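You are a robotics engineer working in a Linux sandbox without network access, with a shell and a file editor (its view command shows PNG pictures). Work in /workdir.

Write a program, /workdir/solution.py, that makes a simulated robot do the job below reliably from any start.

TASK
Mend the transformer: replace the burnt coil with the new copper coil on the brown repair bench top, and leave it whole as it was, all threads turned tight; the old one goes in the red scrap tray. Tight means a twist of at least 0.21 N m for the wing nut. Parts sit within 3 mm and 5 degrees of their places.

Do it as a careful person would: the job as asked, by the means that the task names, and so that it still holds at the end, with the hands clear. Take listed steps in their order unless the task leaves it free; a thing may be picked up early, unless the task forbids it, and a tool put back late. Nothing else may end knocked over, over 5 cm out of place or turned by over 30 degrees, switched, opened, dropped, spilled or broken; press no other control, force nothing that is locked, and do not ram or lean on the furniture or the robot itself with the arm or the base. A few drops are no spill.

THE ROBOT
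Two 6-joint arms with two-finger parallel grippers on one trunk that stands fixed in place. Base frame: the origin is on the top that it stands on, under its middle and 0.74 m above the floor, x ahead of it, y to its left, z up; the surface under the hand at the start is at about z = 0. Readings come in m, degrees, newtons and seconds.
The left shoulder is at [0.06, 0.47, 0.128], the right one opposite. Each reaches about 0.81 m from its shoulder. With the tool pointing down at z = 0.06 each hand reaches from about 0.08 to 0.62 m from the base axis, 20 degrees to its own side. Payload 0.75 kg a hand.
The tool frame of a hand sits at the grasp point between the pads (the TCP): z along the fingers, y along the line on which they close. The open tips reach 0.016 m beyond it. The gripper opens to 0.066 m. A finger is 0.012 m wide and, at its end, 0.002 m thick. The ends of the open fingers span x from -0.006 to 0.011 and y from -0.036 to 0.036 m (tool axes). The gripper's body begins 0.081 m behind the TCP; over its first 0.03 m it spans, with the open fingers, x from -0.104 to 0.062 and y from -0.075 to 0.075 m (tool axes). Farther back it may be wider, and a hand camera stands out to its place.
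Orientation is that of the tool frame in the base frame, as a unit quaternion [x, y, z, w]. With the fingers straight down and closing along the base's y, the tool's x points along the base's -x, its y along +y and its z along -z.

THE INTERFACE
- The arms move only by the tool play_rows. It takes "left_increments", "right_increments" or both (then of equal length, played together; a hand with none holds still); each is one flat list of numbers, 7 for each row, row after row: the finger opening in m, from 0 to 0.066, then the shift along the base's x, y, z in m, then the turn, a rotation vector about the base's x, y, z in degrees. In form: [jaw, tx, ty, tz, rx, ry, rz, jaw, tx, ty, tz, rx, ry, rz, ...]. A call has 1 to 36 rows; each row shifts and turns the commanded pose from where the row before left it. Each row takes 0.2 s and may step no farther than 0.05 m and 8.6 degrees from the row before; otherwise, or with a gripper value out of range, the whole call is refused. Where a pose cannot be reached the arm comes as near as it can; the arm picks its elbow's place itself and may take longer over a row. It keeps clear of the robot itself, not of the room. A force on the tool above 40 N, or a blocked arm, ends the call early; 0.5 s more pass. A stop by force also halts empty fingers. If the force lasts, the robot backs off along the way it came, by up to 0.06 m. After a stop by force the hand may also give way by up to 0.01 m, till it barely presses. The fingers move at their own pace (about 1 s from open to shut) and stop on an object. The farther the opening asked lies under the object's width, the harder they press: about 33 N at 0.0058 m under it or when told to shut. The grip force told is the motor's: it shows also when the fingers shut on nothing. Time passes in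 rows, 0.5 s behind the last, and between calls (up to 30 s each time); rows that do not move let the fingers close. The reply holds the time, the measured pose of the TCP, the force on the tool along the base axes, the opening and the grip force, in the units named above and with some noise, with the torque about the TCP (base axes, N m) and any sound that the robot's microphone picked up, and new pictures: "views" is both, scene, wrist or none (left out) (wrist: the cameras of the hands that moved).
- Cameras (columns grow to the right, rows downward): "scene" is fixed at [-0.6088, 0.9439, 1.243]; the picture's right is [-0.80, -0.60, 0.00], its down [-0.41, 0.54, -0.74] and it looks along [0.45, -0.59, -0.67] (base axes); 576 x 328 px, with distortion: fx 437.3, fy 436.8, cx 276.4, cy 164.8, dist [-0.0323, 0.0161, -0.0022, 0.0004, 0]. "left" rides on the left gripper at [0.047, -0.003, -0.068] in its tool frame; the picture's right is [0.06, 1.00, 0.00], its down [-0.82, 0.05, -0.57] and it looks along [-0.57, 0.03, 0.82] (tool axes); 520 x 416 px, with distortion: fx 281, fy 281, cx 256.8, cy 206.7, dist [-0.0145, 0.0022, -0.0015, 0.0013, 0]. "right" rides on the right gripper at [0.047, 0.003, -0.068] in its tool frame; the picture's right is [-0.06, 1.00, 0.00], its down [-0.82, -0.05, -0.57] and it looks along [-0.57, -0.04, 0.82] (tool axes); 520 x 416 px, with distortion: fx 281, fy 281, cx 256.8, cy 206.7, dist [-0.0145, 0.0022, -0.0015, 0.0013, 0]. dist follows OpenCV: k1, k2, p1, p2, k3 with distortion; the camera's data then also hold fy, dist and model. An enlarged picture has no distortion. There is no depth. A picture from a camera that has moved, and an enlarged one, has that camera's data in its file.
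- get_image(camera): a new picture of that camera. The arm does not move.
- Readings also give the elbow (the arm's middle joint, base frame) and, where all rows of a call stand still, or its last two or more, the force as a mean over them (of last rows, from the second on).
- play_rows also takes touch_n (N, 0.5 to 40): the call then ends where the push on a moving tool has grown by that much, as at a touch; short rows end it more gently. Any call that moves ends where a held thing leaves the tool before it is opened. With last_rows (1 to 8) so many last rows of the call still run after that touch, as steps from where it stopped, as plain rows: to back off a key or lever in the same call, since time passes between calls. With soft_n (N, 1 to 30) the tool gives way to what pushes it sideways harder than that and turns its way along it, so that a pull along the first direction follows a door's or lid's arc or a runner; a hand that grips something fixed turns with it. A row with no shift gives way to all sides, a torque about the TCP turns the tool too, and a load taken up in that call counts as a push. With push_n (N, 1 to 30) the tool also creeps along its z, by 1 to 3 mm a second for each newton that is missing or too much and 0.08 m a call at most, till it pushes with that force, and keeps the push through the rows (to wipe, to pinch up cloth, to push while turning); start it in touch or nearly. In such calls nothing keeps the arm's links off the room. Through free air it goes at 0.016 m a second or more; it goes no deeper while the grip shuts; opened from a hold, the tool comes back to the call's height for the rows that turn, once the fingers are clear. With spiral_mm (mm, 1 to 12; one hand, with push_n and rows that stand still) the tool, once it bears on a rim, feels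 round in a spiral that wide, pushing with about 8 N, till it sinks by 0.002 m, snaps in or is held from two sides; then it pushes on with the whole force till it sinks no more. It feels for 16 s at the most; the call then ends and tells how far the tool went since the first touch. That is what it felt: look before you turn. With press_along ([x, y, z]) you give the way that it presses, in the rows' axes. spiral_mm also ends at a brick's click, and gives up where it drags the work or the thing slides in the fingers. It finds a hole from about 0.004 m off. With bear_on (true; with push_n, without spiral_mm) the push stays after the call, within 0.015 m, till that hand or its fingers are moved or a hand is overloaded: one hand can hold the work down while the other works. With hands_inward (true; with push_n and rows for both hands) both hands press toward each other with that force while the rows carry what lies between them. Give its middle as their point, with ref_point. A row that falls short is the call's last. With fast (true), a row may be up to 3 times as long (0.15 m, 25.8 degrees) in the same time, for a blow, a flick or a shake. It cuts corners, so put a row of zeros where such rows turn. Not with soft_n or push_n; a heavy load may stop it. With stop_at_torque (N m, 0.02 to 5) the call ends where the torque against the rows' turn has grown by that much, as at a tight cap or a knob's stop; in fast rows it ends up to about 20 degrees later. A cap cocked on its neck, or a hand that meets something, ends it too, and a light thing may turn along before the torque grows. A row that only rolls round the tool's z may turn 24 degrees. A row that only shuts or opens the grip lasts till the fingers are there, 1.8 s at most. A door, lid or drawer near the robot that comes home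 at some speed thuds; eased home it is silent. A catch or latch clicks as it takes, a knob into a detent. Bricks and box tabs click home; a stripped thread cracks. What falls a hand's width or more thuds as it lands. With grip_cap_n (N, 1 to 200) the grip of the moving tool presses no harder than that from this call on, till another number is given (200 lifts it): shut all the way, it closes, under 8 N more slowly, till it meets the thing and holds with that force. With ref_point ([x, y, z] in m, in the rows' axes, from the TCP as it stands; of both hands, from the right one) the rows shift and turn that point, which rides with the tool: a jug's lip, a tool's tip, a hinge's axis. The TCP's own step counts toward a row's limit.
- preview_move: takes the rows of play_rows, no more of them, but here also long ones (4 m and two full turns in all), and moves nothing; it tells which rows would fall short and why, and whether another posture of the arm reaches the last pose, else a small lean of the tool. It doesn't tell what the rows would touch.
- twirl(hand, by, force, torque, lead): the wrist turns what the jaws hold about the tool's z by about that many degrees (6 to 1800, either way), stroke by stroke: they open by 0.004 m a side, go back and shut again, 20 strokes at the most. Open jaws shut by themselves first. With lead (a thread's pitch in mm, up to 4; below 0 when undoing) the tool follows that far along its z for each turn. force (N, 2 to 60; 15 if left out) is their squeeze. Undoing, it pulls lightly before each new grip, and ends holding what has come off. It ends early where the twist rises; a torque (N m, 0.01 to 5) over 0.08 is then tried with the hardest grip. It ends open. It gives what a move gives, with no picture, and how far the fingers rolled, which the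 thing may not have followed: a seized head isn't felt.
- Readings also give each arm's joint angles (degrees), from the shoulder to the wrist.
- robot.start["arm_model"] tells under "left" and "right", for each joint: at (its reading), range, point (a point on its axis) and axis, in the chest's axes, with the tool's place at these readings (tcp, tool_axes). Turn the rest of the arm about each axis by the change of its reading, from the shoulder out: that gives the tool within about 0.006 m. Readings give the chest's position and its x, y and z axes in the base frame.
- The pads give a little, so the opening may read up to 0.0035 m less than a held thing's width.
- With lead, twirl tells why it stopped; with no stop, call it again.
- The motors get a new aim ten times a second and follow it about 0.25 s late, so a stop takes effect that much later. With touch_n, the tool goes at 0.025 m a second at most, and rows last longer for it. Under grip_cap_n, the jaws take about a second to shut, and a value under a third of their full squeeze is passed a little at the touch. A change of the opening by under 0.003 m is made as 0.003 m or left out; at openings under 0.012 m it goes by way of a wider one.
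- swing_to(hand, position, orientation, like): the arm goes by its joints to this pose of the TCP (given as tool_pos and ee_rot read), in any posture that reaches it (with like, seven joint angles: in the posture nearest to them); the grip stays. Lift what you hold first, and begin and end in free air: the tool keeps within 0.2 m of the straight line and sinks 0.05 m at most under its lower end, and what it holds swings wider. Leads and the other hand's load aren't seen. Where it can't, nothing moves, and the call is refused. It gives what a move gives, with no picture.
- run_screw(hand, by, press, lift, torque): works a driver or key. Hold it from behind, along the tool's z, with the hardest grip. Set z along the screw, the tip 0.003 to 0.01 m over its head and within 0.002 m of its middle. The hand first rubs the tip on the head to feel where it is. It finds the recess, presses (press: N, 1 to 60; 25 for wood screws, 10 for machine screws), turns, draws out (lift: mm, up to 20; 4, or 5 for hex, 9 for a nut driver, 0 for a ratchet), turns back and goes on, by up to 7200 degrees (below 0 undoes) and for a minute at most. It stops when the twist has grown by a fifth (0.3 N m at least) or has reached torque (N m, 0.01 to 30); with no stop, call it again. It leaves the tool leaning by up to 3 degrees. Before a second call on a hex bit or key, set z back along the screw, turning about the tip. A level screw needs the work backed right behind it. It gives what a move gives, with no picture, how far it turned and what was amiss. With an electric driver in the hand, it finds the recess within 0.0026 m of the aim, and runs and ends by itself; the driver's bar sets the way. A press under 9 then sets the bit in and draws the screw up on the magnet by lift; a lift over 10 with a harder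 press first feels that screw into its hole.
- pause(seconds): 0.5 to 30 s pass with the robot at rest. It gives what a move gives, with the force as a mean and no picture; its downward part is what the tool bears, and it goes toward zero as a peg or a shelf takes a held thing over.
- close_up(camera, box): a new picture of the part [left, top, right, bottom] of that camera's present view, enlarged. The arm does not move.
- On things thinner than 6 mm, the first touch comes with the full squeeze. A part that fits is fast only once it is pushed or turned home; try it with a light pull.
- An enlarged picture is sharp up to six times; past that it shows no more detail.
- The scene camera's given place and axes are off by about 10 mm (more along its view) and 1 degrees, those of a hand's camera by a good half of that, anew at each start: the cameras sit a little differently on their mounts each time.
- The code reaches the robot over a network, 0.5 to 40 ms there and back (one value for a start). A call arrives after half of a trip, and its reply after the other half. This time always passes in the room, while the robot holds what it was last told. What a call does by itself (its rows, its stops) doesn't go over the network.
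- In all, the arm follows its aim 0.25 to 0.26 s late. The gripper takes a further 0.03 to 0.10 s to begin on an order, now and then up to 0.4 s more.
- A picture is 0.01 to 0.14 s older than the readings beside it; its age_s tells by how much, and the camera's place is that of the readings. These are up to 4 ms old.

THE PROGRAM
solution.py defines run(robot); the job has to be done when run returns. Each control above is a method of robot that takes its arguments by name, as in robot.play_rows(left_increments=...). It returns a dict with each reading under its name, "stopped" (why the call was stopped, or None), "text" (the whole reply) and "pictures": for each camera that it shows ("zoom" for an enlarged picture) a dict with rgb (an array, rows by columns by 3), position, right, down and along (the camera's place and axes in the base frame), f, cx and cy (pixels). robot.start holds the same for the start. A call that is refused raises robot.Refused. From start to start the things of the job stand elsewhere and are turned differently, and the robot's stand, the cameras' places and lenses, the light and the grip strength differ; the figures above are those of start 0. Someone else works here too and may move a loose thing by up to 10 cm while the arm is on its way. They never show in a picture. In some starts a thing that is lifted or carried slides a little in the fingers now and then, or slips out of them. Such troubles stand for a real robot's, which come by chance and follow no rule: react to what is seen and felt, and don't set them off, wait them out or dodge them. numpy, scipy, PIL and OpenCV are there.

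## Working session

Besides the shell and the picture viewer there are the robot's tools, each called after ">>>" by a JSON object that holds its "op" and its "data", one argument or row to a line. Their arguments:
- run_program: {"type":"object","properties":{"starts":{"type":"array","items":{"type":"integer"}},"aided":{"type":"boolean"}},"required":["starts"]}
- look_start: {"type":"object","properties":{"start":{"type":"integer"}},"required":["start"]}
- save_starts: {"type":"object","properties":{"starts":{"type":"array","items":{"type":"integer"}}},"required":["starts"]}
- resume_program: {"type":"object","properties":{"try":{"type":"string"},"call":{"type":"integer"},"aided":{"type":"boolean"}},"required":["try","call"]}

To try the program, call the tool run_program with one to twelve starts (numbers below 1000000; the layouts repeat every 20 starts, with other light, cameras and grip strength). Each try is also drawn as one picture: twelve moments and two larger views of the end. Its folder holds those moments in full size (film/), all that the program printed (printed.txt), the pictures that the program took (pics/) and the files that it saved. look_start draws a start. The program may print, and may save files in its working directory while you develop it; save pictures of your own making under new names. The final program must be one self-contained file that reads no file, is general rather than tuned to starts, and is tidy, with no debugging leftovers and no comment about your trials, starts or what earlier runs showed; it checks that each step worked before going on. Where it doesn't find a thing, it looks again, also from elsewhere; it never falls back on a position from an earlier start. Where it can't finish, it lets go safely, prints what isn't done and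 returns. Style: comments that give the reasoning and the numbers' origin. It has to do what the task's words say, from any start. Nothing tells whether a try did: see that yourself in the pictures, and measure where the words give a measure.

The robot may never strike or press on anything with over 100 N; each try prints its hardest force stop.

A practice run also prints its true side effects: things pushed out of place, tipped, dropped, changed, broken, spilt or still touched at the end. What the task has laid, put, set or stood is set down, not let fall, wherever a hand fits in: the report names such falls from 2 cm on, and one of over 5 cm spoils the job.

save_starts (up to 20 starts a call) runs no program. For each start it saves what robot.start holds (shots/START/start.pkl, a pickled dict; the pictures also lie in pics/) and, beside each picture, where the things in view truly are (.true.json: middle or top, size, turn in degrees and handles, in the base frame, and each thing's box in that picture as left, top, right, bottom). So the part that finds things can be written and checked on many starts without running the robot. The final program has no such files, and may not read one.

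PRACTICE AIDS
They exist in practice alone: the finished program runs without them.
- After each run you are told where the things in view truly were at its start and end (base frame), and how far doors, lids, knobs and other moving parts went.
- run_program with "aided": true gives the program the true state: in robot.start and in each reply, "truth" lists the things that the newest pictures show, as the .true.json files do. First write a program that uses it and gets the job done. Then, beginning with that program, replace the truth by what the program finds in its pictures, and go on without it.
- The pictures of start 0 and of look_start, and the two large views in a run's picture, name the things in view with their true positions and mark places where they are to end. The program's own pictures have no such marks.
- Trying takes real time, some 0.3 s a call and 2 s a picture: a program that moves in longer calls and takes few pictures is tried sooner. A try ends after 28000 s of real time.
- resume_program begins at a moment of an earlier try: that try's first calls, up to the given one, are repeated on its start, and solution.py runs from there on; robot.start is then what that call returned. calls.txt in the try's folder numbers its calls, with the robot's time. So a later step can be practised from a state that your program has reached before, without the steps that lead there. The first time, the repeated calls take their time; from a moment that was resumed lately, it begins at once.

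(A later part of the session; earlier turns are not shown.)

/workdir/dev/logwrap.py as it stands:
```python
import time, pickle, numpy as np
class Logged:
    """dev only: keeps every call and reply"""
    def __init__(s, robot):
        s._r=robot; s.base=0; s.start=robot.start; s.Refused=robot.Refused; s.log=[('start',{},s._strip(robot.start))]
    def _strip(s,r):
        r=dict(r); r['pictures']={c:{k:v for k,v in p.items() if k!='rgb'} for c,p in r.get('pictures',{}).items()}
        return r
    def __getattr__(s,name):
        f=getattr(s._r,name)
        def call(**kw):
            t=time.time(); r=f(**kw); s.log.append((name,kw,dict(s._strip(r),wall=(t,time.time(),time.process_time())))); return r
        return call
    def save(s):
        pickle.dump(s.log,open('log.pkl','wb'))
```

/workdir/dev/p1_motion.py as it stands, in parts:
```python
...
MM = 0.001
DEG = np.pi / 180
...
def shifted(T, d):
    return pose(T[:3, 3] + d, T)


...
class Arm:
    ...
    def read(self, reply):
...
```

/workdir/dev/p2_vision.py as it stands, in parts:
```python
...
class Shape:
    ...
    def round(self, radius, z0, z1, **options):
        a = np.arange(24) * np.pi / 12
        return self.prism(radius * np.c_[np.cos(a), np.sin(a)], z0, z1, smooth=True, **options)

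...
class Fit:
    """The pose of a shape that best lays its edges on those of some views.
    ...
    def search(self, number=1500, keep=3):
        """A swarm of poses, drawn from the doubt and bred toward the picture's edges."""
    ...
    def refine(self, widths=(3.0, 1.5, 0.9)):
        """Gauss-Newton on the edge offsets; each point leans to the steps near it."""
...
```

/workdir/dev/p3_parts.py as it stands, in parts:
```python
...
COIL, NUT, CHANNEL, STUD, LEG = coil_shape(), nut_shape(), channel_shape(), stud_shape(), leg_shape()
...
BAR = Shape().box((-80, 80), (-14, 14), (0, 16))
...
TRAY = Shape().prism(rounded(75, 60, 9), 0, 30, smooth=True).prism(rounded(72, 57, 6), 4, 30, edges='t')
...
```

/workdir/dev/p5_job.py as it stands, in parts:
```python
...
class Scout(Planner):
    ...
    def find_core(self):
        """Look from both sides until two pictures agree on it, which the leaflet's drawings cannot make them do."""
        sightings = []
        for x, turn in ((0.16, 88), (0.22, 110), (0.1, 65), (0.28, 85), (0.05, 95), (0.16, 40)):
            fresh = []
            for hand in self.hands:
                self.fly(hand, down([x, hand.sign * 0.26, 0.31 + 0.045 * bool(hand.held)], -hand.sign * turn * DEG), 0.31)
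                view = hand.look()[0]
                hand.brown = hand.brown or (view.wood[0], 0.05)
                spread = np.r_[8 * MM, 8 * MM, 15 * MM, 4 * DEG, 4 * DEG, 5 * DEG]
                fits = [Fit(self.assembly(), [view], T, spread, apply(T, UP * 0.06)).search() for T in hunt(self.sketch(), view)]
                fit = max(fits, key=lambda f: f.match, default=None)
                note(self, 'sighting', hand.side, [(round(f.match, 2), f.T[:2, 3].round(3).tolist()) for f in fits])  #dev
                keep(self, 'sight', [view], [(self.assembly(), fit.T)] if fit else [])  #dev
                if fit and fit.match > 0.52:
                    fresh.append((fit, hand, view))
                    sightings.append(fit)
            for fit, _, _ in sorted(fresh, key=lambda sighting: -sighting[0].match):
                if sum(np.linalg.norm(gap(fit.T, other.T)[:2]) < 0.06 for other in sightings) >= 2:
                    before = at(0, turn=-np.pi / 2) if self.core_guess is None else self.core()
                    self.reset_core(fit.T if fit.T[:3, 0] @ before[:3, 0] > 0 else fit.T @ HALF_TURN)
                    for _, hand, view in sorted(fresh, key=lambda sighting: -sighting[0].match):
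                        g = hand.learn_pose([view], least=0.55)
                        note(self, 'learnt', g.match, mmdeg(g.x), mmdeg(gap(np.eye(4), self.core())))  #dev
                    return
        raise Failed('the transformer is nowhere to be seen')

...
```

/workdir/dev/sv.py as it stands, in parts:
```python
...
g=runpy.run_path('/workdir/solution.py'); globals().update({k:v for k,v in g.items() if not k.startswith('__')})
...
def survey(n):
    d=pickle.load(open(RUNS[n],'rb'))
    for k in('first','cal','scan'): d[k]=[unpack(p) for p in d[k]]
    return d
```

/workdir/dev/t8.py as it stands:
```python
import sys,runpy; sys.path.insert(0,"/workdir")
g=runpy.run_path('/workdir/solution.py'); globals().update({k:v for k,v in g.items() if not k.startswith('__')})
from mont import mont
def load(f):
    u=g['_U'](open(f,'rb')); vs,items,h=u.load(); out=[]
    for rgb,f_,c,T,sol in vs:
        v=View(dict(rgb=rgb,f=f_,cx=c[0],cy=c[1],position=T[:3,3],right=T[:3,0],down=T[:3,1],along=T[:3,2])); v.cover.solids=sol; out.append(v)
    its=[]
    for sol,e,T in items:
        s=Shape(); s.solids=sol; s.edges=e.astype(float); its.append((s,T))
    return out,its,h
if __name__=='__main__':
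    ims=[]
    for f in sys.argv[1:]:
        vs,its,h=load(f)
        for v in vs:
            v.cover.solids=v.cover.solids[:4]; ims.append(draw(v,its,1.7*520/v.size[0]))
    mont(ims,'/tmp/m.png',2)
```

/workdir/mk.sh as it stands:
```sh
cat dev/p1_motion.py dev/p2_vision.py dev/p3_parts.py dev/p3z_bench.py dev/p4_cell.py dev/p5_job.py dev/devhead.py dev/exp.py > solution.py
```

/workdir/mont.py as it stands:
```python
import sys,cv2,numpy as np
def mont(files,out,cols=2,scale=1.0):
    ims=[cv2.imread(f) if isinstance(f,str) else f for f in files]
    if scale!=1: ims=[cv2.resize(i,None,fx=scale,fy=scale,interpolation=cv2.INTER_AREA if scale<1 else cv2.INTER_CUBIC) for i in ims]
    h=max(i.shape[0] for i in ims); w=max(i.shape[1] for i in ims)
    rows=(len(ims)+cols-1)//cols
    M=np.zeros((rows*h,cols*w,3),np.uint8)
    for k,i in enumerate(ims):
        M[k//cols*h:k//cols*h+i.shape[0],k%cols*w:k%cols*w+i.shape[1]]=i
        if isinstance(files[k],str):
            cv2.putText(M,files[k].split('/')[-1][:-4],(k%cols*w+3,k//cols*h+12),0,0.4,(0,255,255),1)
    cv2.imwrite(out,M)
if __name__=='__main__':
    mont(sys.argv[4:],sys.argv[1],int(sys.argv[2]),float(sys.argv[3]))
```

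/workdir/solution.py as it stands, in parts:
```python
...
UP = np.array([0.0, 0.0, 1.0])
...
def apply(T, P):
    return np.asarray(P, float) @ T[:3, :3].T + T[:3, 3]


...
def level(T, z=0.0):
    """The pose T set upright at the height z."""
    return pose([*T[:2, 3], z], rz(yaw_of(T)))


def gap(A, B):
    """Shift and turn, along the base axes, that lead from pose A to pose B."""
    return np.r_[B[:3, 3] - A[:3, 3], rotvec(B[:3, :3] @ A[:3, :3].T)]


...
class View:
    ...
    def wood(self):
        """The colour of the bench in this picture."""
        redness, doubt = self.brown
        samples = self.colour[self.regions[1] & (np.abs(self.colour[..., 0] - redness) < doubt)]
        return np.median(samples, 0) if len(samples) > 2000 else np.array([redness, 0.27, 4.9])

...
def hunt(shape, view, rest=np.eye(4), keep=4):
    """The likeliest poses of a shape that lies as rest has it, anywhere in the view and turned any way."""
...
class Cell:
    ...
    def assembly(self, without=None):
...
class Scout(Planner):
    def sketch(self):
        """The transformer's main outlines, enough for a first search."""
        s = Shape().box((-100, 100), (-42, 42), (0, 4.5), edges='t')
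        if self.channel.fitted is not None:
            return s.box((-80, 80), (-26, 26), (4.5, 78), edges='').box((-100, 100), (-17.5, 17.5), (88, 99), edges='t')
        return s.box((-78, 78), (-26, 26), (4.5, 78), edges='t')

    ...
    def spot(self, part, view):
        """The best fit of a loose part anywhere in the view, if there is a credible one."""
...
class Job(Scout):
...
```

View /tmp/m.png

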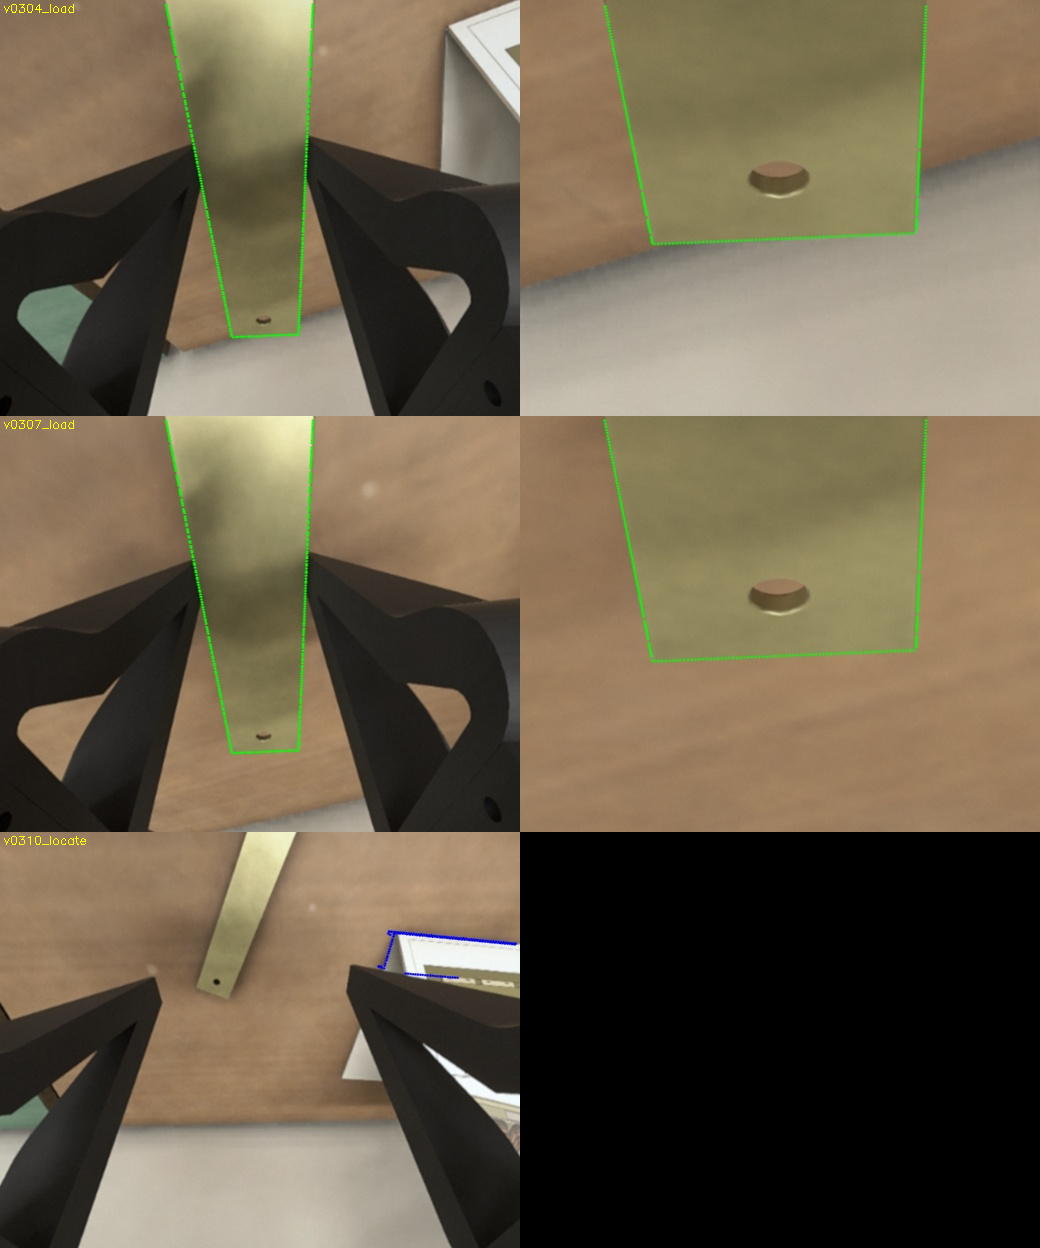

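```bash
cd /workdir && cat > dev/prof.py <<'E'
import pickle,sys,collections
for d in sys.argv[1:]:
    L=pickle.load(open(d+'/log.pkl','rb'))[1:]
    t=collections.Counter(); n=collections.Counter()
    for name,kw,r in L:
        t[name]+=r['wall'][1]-r['wall'][0]; n[name]+=1
    tot=L[-1][2]['wall'][1]-L[0][2]['wall'][0]
    print(d,'total %.0f'%tot,'own %.0f'%(tot-sum(t.values())),'cpu %.0f'%(L[-1][2]['wall'][2]-L[0][2]['wall'][2]),{k:(n[k],round(v)) for k,v in t.items()})
E
python3 dev/prof.py runs/033_start{2,4,5,10,12}; for s in 2 4 5 10 12; do echo == $s; grep -E "wrench|MISHAP|STOPPED" runs/033_start$s/notes.txt | cut -c1-250; done; ls runs | tail -12; nproc; free -g
```

```text
runs/033_start2 total 1450 own 283 cpu 180 {'swing_to': (2, 1), 'play_rows': (524, 1034), 'get_image': (144, 82), 'close_up': (119, 50)}
runs/033_start4 total 1465 own 278 cpu 180 {'swing_to': (3, 1), 'play_rows': (518, 1055), 'get_image': (147, 81), 'close_up': (122, 49)}
runs/033_start5 total 1419 own 277 cpu 189 {'swing_to': (2, 1), 'play_rows': (498, 1016), 'get_image': (146, 78), 'close_up': (119, 48)}
runs/033_start10 total 1438 own 270 cpu 170 {'swing_to': (2, 1), 'play_rows': (515, 1040), 'get_image': (144, 79), 'close_up': (119, 49)}
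runs/033_start12 total 1522 own 334 cpu 236 {'swing_to': (2, 1), 'play_rows': (533, 1053), 'get_image': (146, 83), 'close_up': (121, 51)}
== 2
[89 230] wrench 135 None [0.03 0.12 0.09 0.06 0.06 0.05 0.03 0.04 0.03] 0.0112
[199 391] wrench 135 None [0.08 0.1  0.03 0.09 0.09 0.07 0.03 0.06 0.03] 0.0119
[726 1116] wrench -116 None [0.07 0.05 0.07 0.05 0.03 0.07 0.06 0.1  0.03 0.01 0.04 0.06 0.07 0.14 0.21 0.26 0.31 0.33 0.36 0.36 0.47 0.51] 0.0119
[762 1165] wrench -93 None [0.14 0.1  0.12 0.05 0.14 0.19 0.15 0.17 0.18 0.17 0.17 0.3  0.34 0.35 0.36 0.39 0.39 0.47 0.5 ] 0.0114
[786 1197] wrench -39 None [0.08 0.05 0.02 0.16 0.21 0.4  0.43 0.63] 0.0123
== 4
[89 232] wrench 134 None [0.06 0.18 0.08 0.1  0.02 0.05 0.05 0.13 0.12] 0.0113
[199 387] wrench 135 None [0.08 0.05 0.06 0.09 0.1  0.08 0.07 0.07 0.08] 0.0119
[423 708] MISHAP Slipped install ['']
[723 1110] wrench -123 None [0.05 0.12 0.06 0.06 0.09 0.07 0.05 0.08 0.1  0.03 0.04 0.08 0.1  0.15 0.22 0.23 0.28 0.38 0.36 0.44 0.42 0.44 0.51 0.49] 0.0116
[764 1163] wrench -126 None [0.07 0.07 0.03 0.07 0.08 0.13 0.13 0.17 0.06 0.17 0.11 0.11 0.21 0.24 0.23 0.28 0.37 0.34 0.42 0.47 0.49 0.42 0.44 0.44 0.49 0.57] 0.0133
[787 1192] wrench -41 None [0.09 0.04 0.04 0.11 0.31 0.4  0.43 0.49 0.72] 0.0128
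== 5
[92 239] wrench 135 None [0.04 0.12 0.04 0.01 0.04 0.05 0.04 0.07 0.06] 0.0115
[195 385] wrench 135 None [0.04 0.05 0.06 0.03 0.06 0.06 0.04 0.05 0.05] 0.0119
[699 1102] wrench -138 None [0.08 0.04 0.03 0.02 0.05 0.03 0.03 0.09 0.1  0.11 0.04 0.05 0.05 0.14 0.18 0.25 0.24 0.32 0.31 0.32 0.35 0.41 0.39 0.44 0.45 0.43 0.47 0.52] 0.0133
[737 1155] wrench -106 None [0.07 0.09 0.08 0.14 0.1  0.18 0.16 0.16 0.2  0.23 0.22 0.27 0.27 0.32 0.33 0.37 0.34 0.43 0.43 0.44 0.48 0.53] 0.0133
[762 1189] wrench -45 None [0.08 0.09 0.06 0.07 0.27 0.31 0.4  0.38 0.5  0.74] 0.0137
== 10
[85 225] wrench 135 None [0.05 0.18 0.04 0.07 0.1  0.08 0.07 0.09 0.11] 0.0115
[194 380] wrench 134 None [0.08 0.11 0.09 0.09 0.09 0.13 0.11 0.11 0.09] 0.012
[715 1104] wrench -124 None [0.09 0.04 0.05 0.05 0.07 0.06 0.08 0.1  0.09 0.02 0.05 0.1  0.13 0.11 0.22 0.25 0.3  0.29 0.36 0.43 0.38 0.46 0.45 0.53] 0.0127
[753 1156] wrench -124 None [0.08 0.15 0.12 0.09 0.1  0.18 0.19 0.14 0.12 0.18 0.12 0.21 0.22 0.25 0.28 0.33 0.3  0.37 0.4  0.42 0.41 0.43 0.45 0.49 0.46 0.58] 0.0127
[777 1190] wrench -40 None [0.04 0.03 0.02 0.09 0.22 0.33 0.44 0.62] 0.0132
== 12
[87 226] wrench 135 None [0.03 0.12 0.08 0.05 0.06 0.04 0.04 0.03 0.05] 0.0115
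[190 395] wrench 135 None [0.11 0.12 0.11 0.14 0.15 0.04 0.04 0.06 0.08] 0.0121
[734 1136] wrench -140 None [0.05 0.07 0.01 0.05 0.04 0.06 0.04 0.05 0.05 0.04 0.04 0.04 0.03 0.09 0.08 0.12 0.15 0.19 0.24 0.31 0.32 0.4  0.45 0.42 0.47 0.47 0.56] 0.0127
[777 1194] wrench -134 None [0.05 0.03 0.05 0.03 0.07 0.09 0.09 0.11 0.14 0.11 0.09 0.16 0.15 0.17 0.21 0.24 0.29 0.35 0.35 0.41 0.43 0.49 0.45 0.42 0.41 0.44 0.44 0.58] 0.0133
[799 1225] wrench -41 None [0.07 0.04 0.02 0.05 0.32 0.37 0.37 0.42 0.54] 0.0136
031_start12
031_start19
031_start4
031_start5
032_start0
032_start1
033_start10
033_start12
033_start18
033_start2
033_start4
033_start5
2
               total        used        free      shared  buff/cache   available
Mem:               3           0           3           0           0           3
Swap:              0           0           0
```

```bash
cd /workdir/runs/033_start4 && awk -F'[][ ]' '$2>=395 && $2<=460' notes.txt | cut -c1-220; ls slip* v04[0-4]*.jpg
```

```text
[402 677]    load 0.76 n1457 [-0.03  0.03 -0.05  0.03  0.04 -0.03] in hand [-0.42 -0.02  8.08 -0.04 -0.94  0.03]
[402 677]    core 0.78 n476 [ 0.4  -0.63 -0.72  0.59  0.23  0.23]
[402 677] align 7 [ 0.45 -0.26 -1.17  0.68  0.56  0.07]
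[403 680] entered [0. 0.] 10.597868794205766 5.983342498097649 0.0 [-0.9 -3.2 -5. ]
[404 683] down None [ 0.32  0.71  1.07 -0.03 -0.04 -0.1 ] [-0.6  0.2 -4.5]
[405 685]    dip from 27.0 went 0.4 [-1.1 -4.1  3.6]
[405 685] rests at 26.571589159797 [ 0.26  0.89  0.66 -0.22 -0.08  0.02]
[410 688]    core 0.76 n838 [-0.51  0.36  0.9  -0.34 -0.14 -0.09]
[410 688]    see new coil 0.79 n1092 (1) [ 0.55  0.18  0.22 -0.35 -0.26  0.06] off seat [  -0.18    0.55    0.22    0.55    0.41 -179.94]
[410 688] == checkpoint 07 call 410
[410 688] plan laminated bar 4.1 right twist -24 lean 0 [158.0, 4.1]
[410 688]  fly right top 0.165 cost 0.0
[413 696]    see laminated bar 0.84 n458 (1) [-0.66 -0.96 -0.21  0.01  0.01 -0.03]
[416 698]    see laminated bar 0.84 n485 (1) [ 0.14  0.19  0.57  0.02 -0.03  0.09]
[421 706] gripped laminated bar 3 0.0278 26.7 [ 0.37 -0.7  -0.61  0.05 -0.58 -0.02]
[423 708] lifted stopped in row 6 (right hand): the held thing left the tool; the commanded pose is now the measured one [-2.87  3.37 38.77  0.91  0.81 -0.08] F [ 0.2 -1.7 -6.5]
[423 708] GRIP 0.0197 0.0
[423 708] MISHAP Slipped install ['']
[424 708]  fly right top 0.230 cost 0.0
[426 712]    spot laminated bar 0.76 n186 [-0.23 -0.22 -0.  ] 19 0 False True
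[426 712]    spot laminated bar 0.71 n139 [-0.21 -0.26 -0.  ] 13 2 False True
[426 712] LOCATED laminated bar [-227.45 -218.75    0.      0.      0.    -66.5 ] was [-229.97 -215.41   36.8     0.64    1.41  -66.  ]
[426 712] plan laminated bar 4.1 right twist -25 lean 0 [157.7, 4.1]
[426 712]  fly right top 0.235 cost 0.0
[429 719]    see laminated bar 0.84 n457 (1) [-0.19  1.08 -2.73  0.35  0.06  0.09]
[433 722]    see laminated bar 0.84 n482 (1) [ 0.4  -0.18  0.47  0.1  -0.02  0.01]
[437 730] gripped laminated bar 2 0.0278 33.1 [0.11 0.61 1.41 0.22 0.53 0.08]
[438 732] lifted None [-0.69  1.08 32.77  0.37  0.21 -0.  ] F [-2.8  1.9 -5.9]
[440 732]    load 0.89 n511 [ 0.65 -1.42  2.21 -0.17 -0.24  0.02] in hand [ 2.01 -0.01 -0.82  0.15 -0.67 -0.02]
[440 732]  fly right top 0.155 cost 0.0
[443 739]    load 0.89 n508 [-0.07  0.65 -0.17 -0.17 -0.1  -0.  ] in hand [ 1.33 -0.08 -0.65  0.1  -0.84  0.  ]
[443 739]    core 0.83 n230 [ 0.06 -0.41  0.56  0.39 -0.07  0.09]
[445 739]    load 0.90 n507 [-0.06 -0.   -0.01 -0.   -0.09  0.01] in hand [ 1.33 -0.08 -0.64  0.09 -0.85 -0.01]
[445 739]    core 0.83 n226 [ 0.02 -0.27 -0.18  0.26 -0.02  0.08]
[453 750]    load 0.89 n509 [-0.02 -0.21  0.02  0.12 -0.4  -0.03] in hand [ 1.57 -0.11 -0.66  0.4  -0.73  0.02]
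[453 750]    core 0.74 n242 [ 0.04  0.09  0.16 -0.14  0.03 -0.08]
[453 750] align 3 [-0.31  0.3   0.45 -0.06  0.26 -0.39]
[456 753]    load 0.90 n502 [-0.07 -0.01 -0.16 -1.29 -0.04  0.05] in hand [ 1.3  -0.07 -0.5   0.03 -2.02 -0.04]
[456 753] entered [0. 0.] 9.205956750621331 4.338436413795876 1.7985436316373786 [-0.1  1.  -6.4]
[457 755] down None [ 0.27  1.62  3.72  0.43  0.03 -0.02] [-0.3  1.5 -5.3]
[458 757]    dip from 83.6 went 4.2 [ 0.4  2.6 -1. ]
[459 758]    dip from 79.4 went -0.0 [ 0.4 -6.9 -2.2]
[459 758] rests at 79.43047999785647 [ 0.13  1.7  -0.49 -0.19  0.11 -0.06]
slip0424.png
v0402_load.jpg
v0410_see.jpg
v0413_see.jpg
v0416_see.jpg
v0426_locate.jpg
v0429_see.jpg
v0433_see.jpg
v0440_load.jpg
v0443_load.jpg
v0445_load.jpg
```

```bash
cd /workdir/runs && for d in 032_start* 033_start*; do echo == $d; grep -E "  load" $d/notes.txt | awk '{print $4}' | sort -n | head -4 | tr '\n' ' '; echo; grep -E "  see " $d/notes.txt | sed -E 's/.*see ([a-z ]+) ([0-9.]+) n.*/\2 \1/' | sort -n | head -4 | tr '\n' ';'; echo;  grep -E "   core " $d/notes.txt | awk '{print $4}' | sort -n | head -4 | tr '\n' ' '; echo; done
```

```text
== 032_start0
0.61 0.61 0.64 0.65 
0.26 new coil;0.57 wing nut;0.58 wing nut;0.60 wing nut;
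0.57 0.63 0.64 0.65 
== 032_start1
0.55 0.57 0.57 0.63 
0.48 wing nut;0.51 wing nut;0.53 wing nut;0.53 wing nut;
0.58 0.62 0.63 0.63 
== 033_start10
0.58 0.59 0.60 0.61 
0.53 wing nut;0.54 wing nut;0.55 wing nut;0.55 wing nut;
0.61 0.62 0.64 0.65 
== 033_start12
0.59 0.61 0.61 0.61 
0.49 wing nut;0.52 wing nut;0.52 wing nut;0.53 wing nut;
0.59 0.59 0.63 0.63 
== 033_start18
0.44 0.56 0.60 0.61 
0.35 burnt coil;0.44 burnt coil;0.49 wing nut;0.50 wing nut;
0.56 0.61 0.64 0.65 
== 033_start2
0.57 0.59 0.59 0.60 
0.53 wing nut;0.54 wing nut;0.55 wing nut;0.55 wing nut;
0.58 0.62 0.62 0.62 
== 033_start4
0.65 0.66 0.66 0.69 
0.57 wing nut;0.58 wing nut;0.58 wing nut;0.58 wing nut;
0.67 0.68 0.70 0.71 
== 033_start5
0.53 0.54 0.55 0.60 
0.52 wing nut;0.53 wing nut;0.54 wing nut;0.54 wing nut;
0.58 0.61 0.62 0.62 
```

```bash
cd /workdir && cat > dev/c1.py <<'E'
import sys,glob,re,collections; sys.path.insert(0,'/workdir/dev')
exec(open('/workdir/dev/t8.py').read().split("if __name__")[0])
res=collections.defaultdict(list)
for f in sorted(glob.glob('runs/033_start18/v0[0-3]*_[ls][oe][ae]*.pkl')+glob.glob('runs/033_start5/v*_[ls][oe][ae]*.pkl'))[::1]:
    vs,its,h=load(f)
    s,T=its[-1] if 'load' in f else its[0]
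    n=len(s.edges); name={len(x.edges):k for k,x in dict(COIL=COIL,NUT=NUT,CHANNEL=CHANNEL,BAR=BAR,TRAY=TRAY).items()}[n]
    if name=='NUT' and int(re.search(r'v(\d+)',f)[1])%5: continue
    if name=='NUT' and 'see' in f: vs=vs[1:]
    if 'load' in f:
        for v in vs: v.cover.solids=v.cover.solids[:4]
    out=[]
    base=[v.smooth for v in vs]
    for k in (1,2,3):
        for v,b in zip(vs,base):
            m=b.mean(2,keepdims=True); v.smooth=m+k*(b-m)
        fit=Fit(s,vs,T,np.r_[1*MM,1*MM,1*MM,.5*DEG,.5*DEG,.5*DEG]).refine()
        bad=Fit(s,vs,shifted(T,[0.012,0.009,0]),np.r_[1*MM,1*MM,1*MM,.5*DEG,.5*DEG,.5*DEG]).refine()
        if k==1: x0=fit.x
        out+=[fit.match,bad.match,np.linalg.norm((fit.x-x0)[:3])/MM]
    res[f.split('/')[1],name,f[-8:-4]].append(out)
for k,v in res.items():
    v=np.array(v); print(k,len(v),'min',v.min(0)[::3],'mean',v.mean(0)[::3],'bad',v.mean(0)[1::3],v.max(0)[1::3],'shift',v.mean(0)[5::3],v.max(0)[5::3])
E
time python3 dev/c1.py
```

```text
('033_start18', 'BAR', '_see') 1 min [0.75 0.79 0.82] mean [0.75 0.79 0.82] bad [0.03 0.03 0.03] [0.03 0.03 0.03] shift [0.43 0.45] [0.43 0.45]
('033_start18', 'COIL', '_see') 1 min [0.34 0.35 0.36] mean [0.34 0.35 0.36] bad [0.12 0.13 0.15] [0.12 0.13 0.15] shift [0.02 0.03] [0.02 0.03]
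('033_start5', 'CHANNEL', '_see') 3 min [0.74 0.77 0.8 ] mean [0.78 0.8  0.83] bad [0.09 0.09 0.1 ] [0.11 0.11 0.12] shift [0.08 0.24] [0.09 0.29]
('033_start5', 'BAR', '_see') 3 min [0.7  0.83 0.88] mean [0.71 0.84 0.89] bad [0.05 0.05 0.06] [0.05 0.05 0.07] shift [0.15 0.35] [0.28 0.63]
('033_start5', 'TRAY', '_see') 1 min [0.78 0.82 0.88] mean [0.78 0.82 0.88] bad [0.35 0.36 0.36] [0.35 0.36 0.36] shift [0.76 1.48] [0.76 1.48]
('033_start5', 'COIL', '_see') 3 min [0.76 0.78 0.79] mean [0.81 0.82 0.82] bad [0.17 0.18 0.19] [0.33 0.35 0.36] shift [0.04 0.06] [0.05 0.08]
('033_start5', 'NUT', '_see') 11 min [0. 0. 0.] mean [0. 0. 0.] bad [0. 0. 0.] [0. 0. 0.] shift [0. 0.] [0. 0.]
real	0m2.975s
user	0m2.326s
sys	0m0.310s
```

```bash
cd /workdir && for d in runs/032_start* runs/033_start*; do echo $d $(ls $d | grep -c 'load.pkl') $(ls $d | grep -c 'load.jpg') $(ls $d | grep -c 'see.pkl') $(ls $d | grep -c 'see.jpg') $(ls $d | grep -c ck_); done; ls -la runs/033_start18 | head -30; du -sh runs; df -h /workdir | tail -1
```

```text
runs/032_start0 0 35 47 83 0
runs/032_start1 0 37 46 82 0
runs/033_start10 0 34 46 82 0
runs/033_start12 0 36 46 82 0
runs/033_start18 0 12 5 39 0
runs/033_start2 0 34 46 82 0
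runs/033_start4 0 33 48 85 0
runs/033_start5 0 34 46 82 0
total 69720
drwxr-xr-x  2 agent agent   12288 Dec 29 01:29 .
drwxr-xr-x 65 agent agent    4096 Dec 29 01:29 ..
-rw-r--r--  1 agent agent   10395 Jan  1  1970 calls.txt
-rw-r--r--  1 agent agent 1415716 Jan  1  1970 film.png
-rw-r--r--  1 agent agent  876338 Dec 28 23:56 log.pkl
-rw-r--r--  1 agent agent   27284 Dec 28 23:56 notes.txt
-rw-r--r--  1 agent agent      54 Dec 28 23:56 printed.txt
-rw-r--r--  1 agent agent  300870 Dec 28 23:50 slip0308.png
-rw-r--r--  1 agent agent  328551 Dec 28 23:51 slip0353.png
-rw-r--r--  1 agent agent   84274 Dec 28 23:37 solution.py
-rw-r--r--  1 agent agent   67943 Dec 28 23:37 v0006_sight.jpg
-rw-r--r--  1 agent agent 2495827 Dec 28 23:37 v0006_sight.pkl
-rw-r--r--  1 agent agent   53100 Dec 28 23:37 v0008_sight.jpg
-rw-r--r--  1 agent agent 2495827 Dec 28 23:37 v0008_sight.pkl
-rw-r--r--  1 agent agent   69671 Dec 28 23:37 v0013_cal.jpg
-rw-r--r--  1 agent agent 2495827 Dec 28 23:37 v0013_cal.pkl
-rw-r--r--  1 agent agent   67472 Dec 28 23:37 v0015_cal.jpg
-rw-r--r--  1 agent agent 2495827 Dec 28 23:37 v0015_cal.pkl
-rw-r--r--  1 agent agent   67365 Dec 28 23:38 v0017_cal.jpg
-rw-r--r--  1 agent agent 2495827 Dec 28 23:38 v0017_cal.pkl
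-rw-r--r--  1 agent agent   55017 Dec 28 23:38 v0043_cal.jpg
-rw-r--r--  1 agent agent 2495827 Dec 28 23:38 v0043_cal.pkl
-rw-r--r--  1 agent agent   50692 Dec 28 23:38 v0045_cal.jpg
-rw-r--r--  1 agent agent 2495827 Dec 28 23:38 v0045_cal.pkl
-rw-r--r--  1 agent agent   52745 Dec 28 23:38 v0047_cal.jpg
-rw-r--r--  1 agent agent 2495827 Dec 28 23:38 v0047_cal.pkl
-rw-r--r--  1 agent agent   39837 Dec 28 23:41 v0072_see.jpg
-rw-r--r--  1 agent agent   41898 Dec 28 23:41 v0076_see.jpg
-rw-r--r--  1 agent agent   44725 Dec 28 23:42 v0092_see.jpg
1.8G	runs
/dev/vda        252G  3.2G   78G   4% /
```

```bash
cd /workdir && cat dev/sv.py; ls runs/029_start*/ | head -20; du -sh runs/028_start* runs/029_start* runs/030_start* | head -30; python3 - <<'E'
import pickle
L=pickle.load(open('/workdir/runs/033_start5/log.pkl','rb'))
for n,k,r in L:
    if n=='close_up': print(k,r['pictures']['zoom']['f'],r['pictures']['zoom']['cx']); break
print(L[0][2]['arm_model']['left']['range'],L[0][2]['arm_model']['left']['at'])
print([ (n,r['text'][:300]) for n,k,r in L if r.get('stopped')][:3])
print(set(k for n,kw,r in L for k in r))
E
```

```text
import sys,runpy,pickle,glob,time; sys.path.insert(0,"/workdir")
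g=runpy.run_path('/workdir/solution.py'); globals().update({k:v for k,v in g.items() if not k.startswith('__')})
from mont import mont
RUNS={int(r.split('start')[1].split('/')[0]):r for r in glob.glob('/workdir/runs/0[23][890]_start*/survey.pkl')}
def unpack(p):
    T=p['T']; v=View(dict(rgb=p['rgb'],f=p['f'],cx=p['c'][0],cy=p['c'][1],position=T[:3,3],right=T[:3,0],down=T[:3,1],along=T[:3,2]))
    v.cover=Shape().add(finger_shape(p['width']),p['tool'],edges=False); v.side=p['side']; v.tool=p['tool']; return v
def survey(n):
    d=pickle.load(open(RUNS[n],'rb'))
    for k in('first','cal','scan'): d[k]=[unpack(p) for p in d[k]]
    return d
runs/029_start0/:
calls.txt
film.png
log.pkl
printed.txt
solution.py
survey.pkl

runs/029_start1/:
calls.txt
film.png
log.pkl
printed.txt
solution.py
survey.pkl

runs/029_start10/:
calls.txt
film.png
log.pkl
17M	runs/028_start12
17M	runs/028_start14
17M	runs/029_start0
17M	runs/029_start1
17M	runs/029_start10
17M	runs/029_start2
17M	runs/029_start4
17M	runs/029_start5
17M	runs/029_start6
17M	runs/029_start7
17M	runs/029_start8
17M	runs/029_start9
17M	runs/030_start11
17M	runs/030_start13
17M	runs/030_start15
17M	runs/030_start16
17M	runs/030_start17
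17M	runs/030_start18
17M	runs/030_start19
17M	runs/030_start3
{'camera': 'left', 'box': [0.0, 95.23064373068502, 260.0, 303.230643730685]} 552.5 513.6
[[-175.0, 175.0], [-104.0, 70.0], [0.0, 0.0], [2.0, 178.0], [-175.0, 175.0], [-105.0, 126.0], [-175.0, 175.0]] [48.87, -3.21, 0.01, 73.26, -0.03, 110.59, 48.76]
[]
{'left_mean force', 'stopped', 'left_elbow', 'right_wrist_force', 'left_gripper_force', 'clock', 'arm_model', "left joints allow a turn about the tool's z of", 'text', 'right_ee_rot', 'right_tool_pos', 'right_grip_width', 'right_joint angles', 'left_joint angles', 'right_elbow', '1.49 times; it has an f, cx and cy of its own', 'left_ee_rot', 'wall', 'left_torque', 'right_torque', 'left_wrist_force', '3.97 times; it has an f, cx and cy of its own', '3.93 times; it has an f, cx and cy of its own', 'right_gripper_force', '3.98 times; it has an f, cx and cy of its own', 'left_grip_width', '3.94 times; it has an f, cx and cy of its own', "right joints allow a turn about the tool's z of", '3.95 times; it has an f, cx and cy of its own', 'taken', '3.96 times; it has an f, cx and cy of its own', 'right_mean force', 'pictures', 'chest position', '1.98 times; it has an f, cx and cy of its own', '2.99 times; it has an f, cx and cy of its own', '1.97 times; it has an f, cx and cy of its own', 'left_tool_pos', 'chest axes'}
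```

View /workdir/runs/033_start4/film.png

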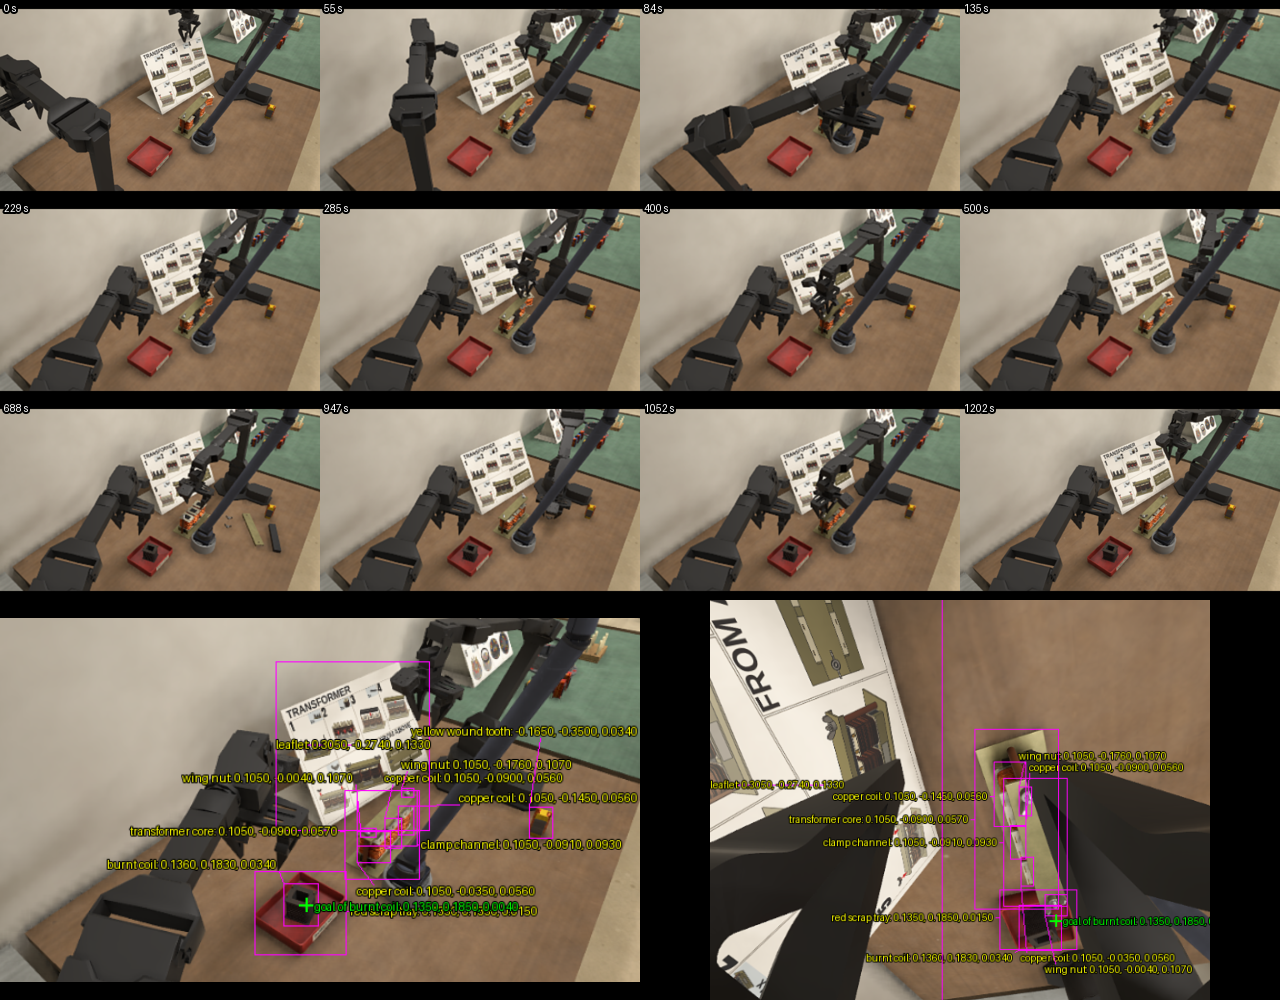

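```bash
cd /workdir && sed -i "s#/workdir/solution.py#/workdir/dev/build.py#" dev/sv.py && cat > dev/c2.py <<'E'
from sv import *
import types
for n in map(int,sys.argv[1:]):
    d=survey(n); t0=time.time()
    start=pickle.load(open('/workdir/shots/%d/start.pkl'%n,'rb'))
    c=Job(types.SimpleNamespace(start=start))
    g['Job'].spot.__globals__['note']=lambda *a:None
    out=[n]
    for view in d['first']:
        spread = np.r_[8 * MM, 8 * MM, 15 * MM, 4 * DEG, 4 * DEG, 5 * DEG]
        fits = [Fit(c.assembly(), [view], T, spread, apply(T, UP * 0.06)).search() for T in hunt(c.sketch(), view)]
        out+=[[(round(f.match,2),int(np.linalg.norm(gap(f.T,d['core'])[:2])/MM)) for f in sorted(fits,key=lambda f:-f.match)[:3]]]
    c.core_guess=d['core']
    for s in('left','right'):
        w=[v for v in d['first'] if v.side==s][0].wood[0]
        for v in d['scan']+d['cal']:
            if v.side==s: v.brown=(w,0.05)
    views=[v for s in('left','right') for v in [x for x in d['cal'] if x.side==s][:1]+[x for x in d['scan'] if x.side==s]]
    for part,name in((c.tray,'red scrap tray'),(c.new,'copper coil')):
        t0=time.time()
        T=c.spot(part,views,lambda view: hunt(part.shape, view, keep=3))
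        out+=[name[:3],None if T is None else int(np.linalg.norm(T[:2,3]-d['truth'][name]['centre'][:2])/MM),'%.0fs'%(time.time()-t0)]
        if T is not None: part.T=level(T)
    print(*out,flush=True)
E
cd dev; (python3 c2.py 0 1 2 3 4 5 6 7 8 9 > /tmp/a.txt 2>&1 &  python3 c2.py 10 11 12 13 14 15 16 17 18 19 > /tmp/b.txt 2>&1; wait); cat /tmp/a.txt /tmp/b.txt
```

```text
0 [(0.73, 16), (0.48, 55), (0.38, 178)] [(0.76, 30), (0.5, 221), (0.48, 92)] red 9 5s cop 7 11s
1 [(0.71, 30), (0.48, 41), (0.45, 79)] [(0.72, 16), (0.49, 49), (0.47, 44)] red 8 7s cop 2 9s
2 [(0.7, 20), (0.39, 94), (0.29, 113)] [(0.71, 8), (0.49, 55), (0.4, 207)] red 1 5s cop 3 8s
3 [(0.72, 27), (0.44, 53), (0.4, 253)] [(0.74, 13), (0.55, 70), (0.4, 333)] red 2 4s cop 4 8s
4 [(0.4, 84), (0.35, 17), (0.33, 174)] [(0.78, 14), (0.43, 215), (0.39, 343)] red 3 8s cop 2 9s
5 [(0.65, 45), (0.49, 17), (0.38, 111)] [(0.71, 26), (0.51, 41), (0.45, 96)] red 9 5s cop 3 1s
6 [(0.68, 20), (0.45, 72), (0.39, 198)] [(0.7, 26), (0.53, 94), (0.46, 222)] red 5 4s cop 7 9s
7 [(0.73, 13), (0.47, 178), (0.41, 230)] [(0.68, 11), (0.47, 75), (0.41, 242)] red 5 6s cop 5 9s
8 [(0.58, 14), (0.4, 90), (0.36, 221)] [(0.72, 17), (0.44, 89), (0.38, 195)] red 10 7s cop 3 14s
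9 [(0.43, 254), (0.36, 260), (0.36, 254)] [(0.8, 21), (0.38, 280), (0.32, 195)] red 1 5s cop 12 12s
10 [(0.72, 20), (0.51, 63), (0.48, 47)] [(0.65, 22), (0.36, 213), (0.34, 313)] red 6 5s cop 10 3s
11 [(0.67, 46), (0.4, 124), (0.36, 145)] [(0.76, 9), (0.48, 226), (0.45, 151)] red 15 5s cop 7 3s
12 [(0.76, 30), (0.6, 50), (0.44, 214)] [(0.68, 26), (0.4, 180), (0.39, 161)] red 8 30s cop 3 3s
13 [(0.7, 6), (0.44, 340), (0.4, 161)] [(0.73, 30), (0.49, 219), (0.45, 89)] red 4 4s cop 1 11s
14 [(0.67, 12), (0.35, 156), (0.26, 249)] [(0.66, 20), (0.48, 78), (0.4, 221)] red 1 32s cop 6 9s
15 [(0.56, 13), (0.4, 204), (0.36, 214)] [(0.46, 250), (0.42, 239), (0.35, 323)] red 0 32s cop 3 9s
16 [(0.7, 23), (0.42, 61), (0.38, 177)] [(0.45, 245), (0.45, 314), (0.35, 302)] red 3 9s cop 5 9s
17 [(0.72, 34), (0.54, 59), (0.41, 226)] [(0.72, 4), (0.48, 67), (0.41, 221)] red 0 6s cop 4 9s
18 [(0.67, 26), (0.39, 233), (0.38, 186)] [(0.7, 8), (0.48, 32), (0.37, 229)] red 8 6s cop 1 10s
19 [(0.37, 115), (0.37, 40), (0.34, 79)] [(0.51, 314), (0.45, 253), (0.44, 344)] red 3 6s cop 2 16s
```

```bash
cd /workdir && sed -i 's/if fit and fit.match > 0.52:/if fit and fit.match > 0.54:/' dev/p5_job.py && sh mk.sh
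```

```text
(no output)
```

>>> {"op": "run_program", "data": {
  "starts": [18,19]
}}

```text
start 18: the program ran to its end; ended at 1293 s after 889 calls; force stops 0; side effects: none; picture: runs/034_start18/film.png
truly, at the start (base frame, m): copper coil middle [0.205, -0.035, 0.056], turned -90.0 degrees; copper coil middle [-0.026, -0.24, 0.03], turned 18.0 degrees; copper coil middle [0.205, -0.145, 0.056], turned -90.0 degrees; laminated bar middle [0.205, -0.09, 0.088], turned -90.0 degrees; clamp channel middle [0.205, -0.09, 0.093], turned -90.0 degrees; wing nut middle [0.205, -0.004, 0.107], turned -90.0 degrees; wing nut middle [0.205, -0.176, 0.107], turned -90.0 degrees; burnt coil middle [0.205, -0.09, 0.056], turned -90.0 degrees; red scrap tray top [0.235, 0.185, 0.004], turned -90.0 degrees; transformer core middle [0.205, -0.09, 0.057], turned -90.0 degrees; leaflet middle [0.468, -0.118, 0.133], turned -96.0 degrees; red scrap tray middle [0.235, 0.185, 0.015], turned -90.0 degrees
truly, at the end (base frame, m): copper coil middle [0.205, -0.035, 0.056], turned -90.0 degrees; copper coil middle [0.205, -0.09, 0.056], turned -90.0 degrees; copper coil middle [0.205, -0.145, 0.056], turned -90.0 degrees; laminated bar middle [0.205, -0.089, 0.09], turned -90.0 degrees; clamp channel middle [0.205, -0.09, 0.095], turned -90.0 degrees; wing nut middle [0.205, -0.176, 0.112], turned 120.0 degrees; burnt coil middle [0.235, 0.18, 0.034], turned -59.0 degrees; red scrap tray top [0.235, 0.185, 0.004], turned -90.0 degrees; transformer core middle [0.205, -0.09, 0.057], turned -90.0 degrees; leaflet middle [0.468, -0.118, 0.133], turned -96.0 degrees; red scrap tray middle [0.235, 0.185, 0.015], turned -90.0 degrees; yellow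 wound tooth middle [-0.065, -0.35, 0.034], turned -84.0 degrees
step 13 Failed('a wing nut does not get tight')

start 19: the program ran to its end; ended at 1145 s after 774 calls; force stops 0; side effects: none; picture: runs/034_start19/film.png
truly, at the start (base frame, m): copper coil middle [0.105, 0.015, 0.056], turned -90.0 degrees; copper coil middle [0.04, -0.221, 0.03], turned -54.0 degrees; copper coil middle [0.105, -0.095, 0.056], turned -90.0 degrees; laminated bar middle [0.105, -0.04, 0.088], turned -90.0 degrees; clamp channel middle [0.105, -0.04, 0.093], turned -90.0 degrees; wing nut middle [0.105, 0.046, 0.107], turned -90.0 degrees; wing nut middle [0.105, -0.126, 0.107], turned -90.0 degrees; burnt coil middle [0.105, -0.04, 0.056], turned -90.0 degrees; red scrap tray top [0.135, 0.235, 0.004], turned -90.0 degrees; leaflet middle [0.276, -0.168, 0.133], turned -93.0 degrees; red scrap tray middle [0.135, 0.235, 0.015], turned -90.0 degrees; transformer core middle [0.105, -0.04, 0.057], turned -90.0 degrees
truly, at the end (base frame, m): copper coil middle [0.105, 0.015, 0.056], turned -90.0 degrees; copper coil middle [0.106, -0.04, 0.056], turned -90.0 degrees; copper coil middle [0.105, -0.095, 0.056], turned -90.0 degrees; laminated bar middle [0.105, -0.039, 0.088], turned -90.0 degrees; clamp channel middle [0.105, -0.039, 0.093], turned -90.0 degrees; wing nut middle [0.105, 0.046, 0.107], turned 43.0 degrees; wing nut middle [0.105, -0.126, 0.107], turned 58.0 degrees; burnt coil middle [0.136, 0.239, 0.034], turned -73.0 degrees; red scrap tray top [0.135, 0.235, 0.004], turned -90.0 degrees; leaflet middle [0.276, -0.168, 0.133], turned -93.0 degrees; red scrap tray middle [0.135, 0.235, 0.015], turned -90.0 degrees; transformer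 core middle [0.105, -0.04, 0.057], turned -90.0 degrees; yellow wound tooth middle [-0.165, -0.3, 0.034], turned -84.0 degrees
done 16
```

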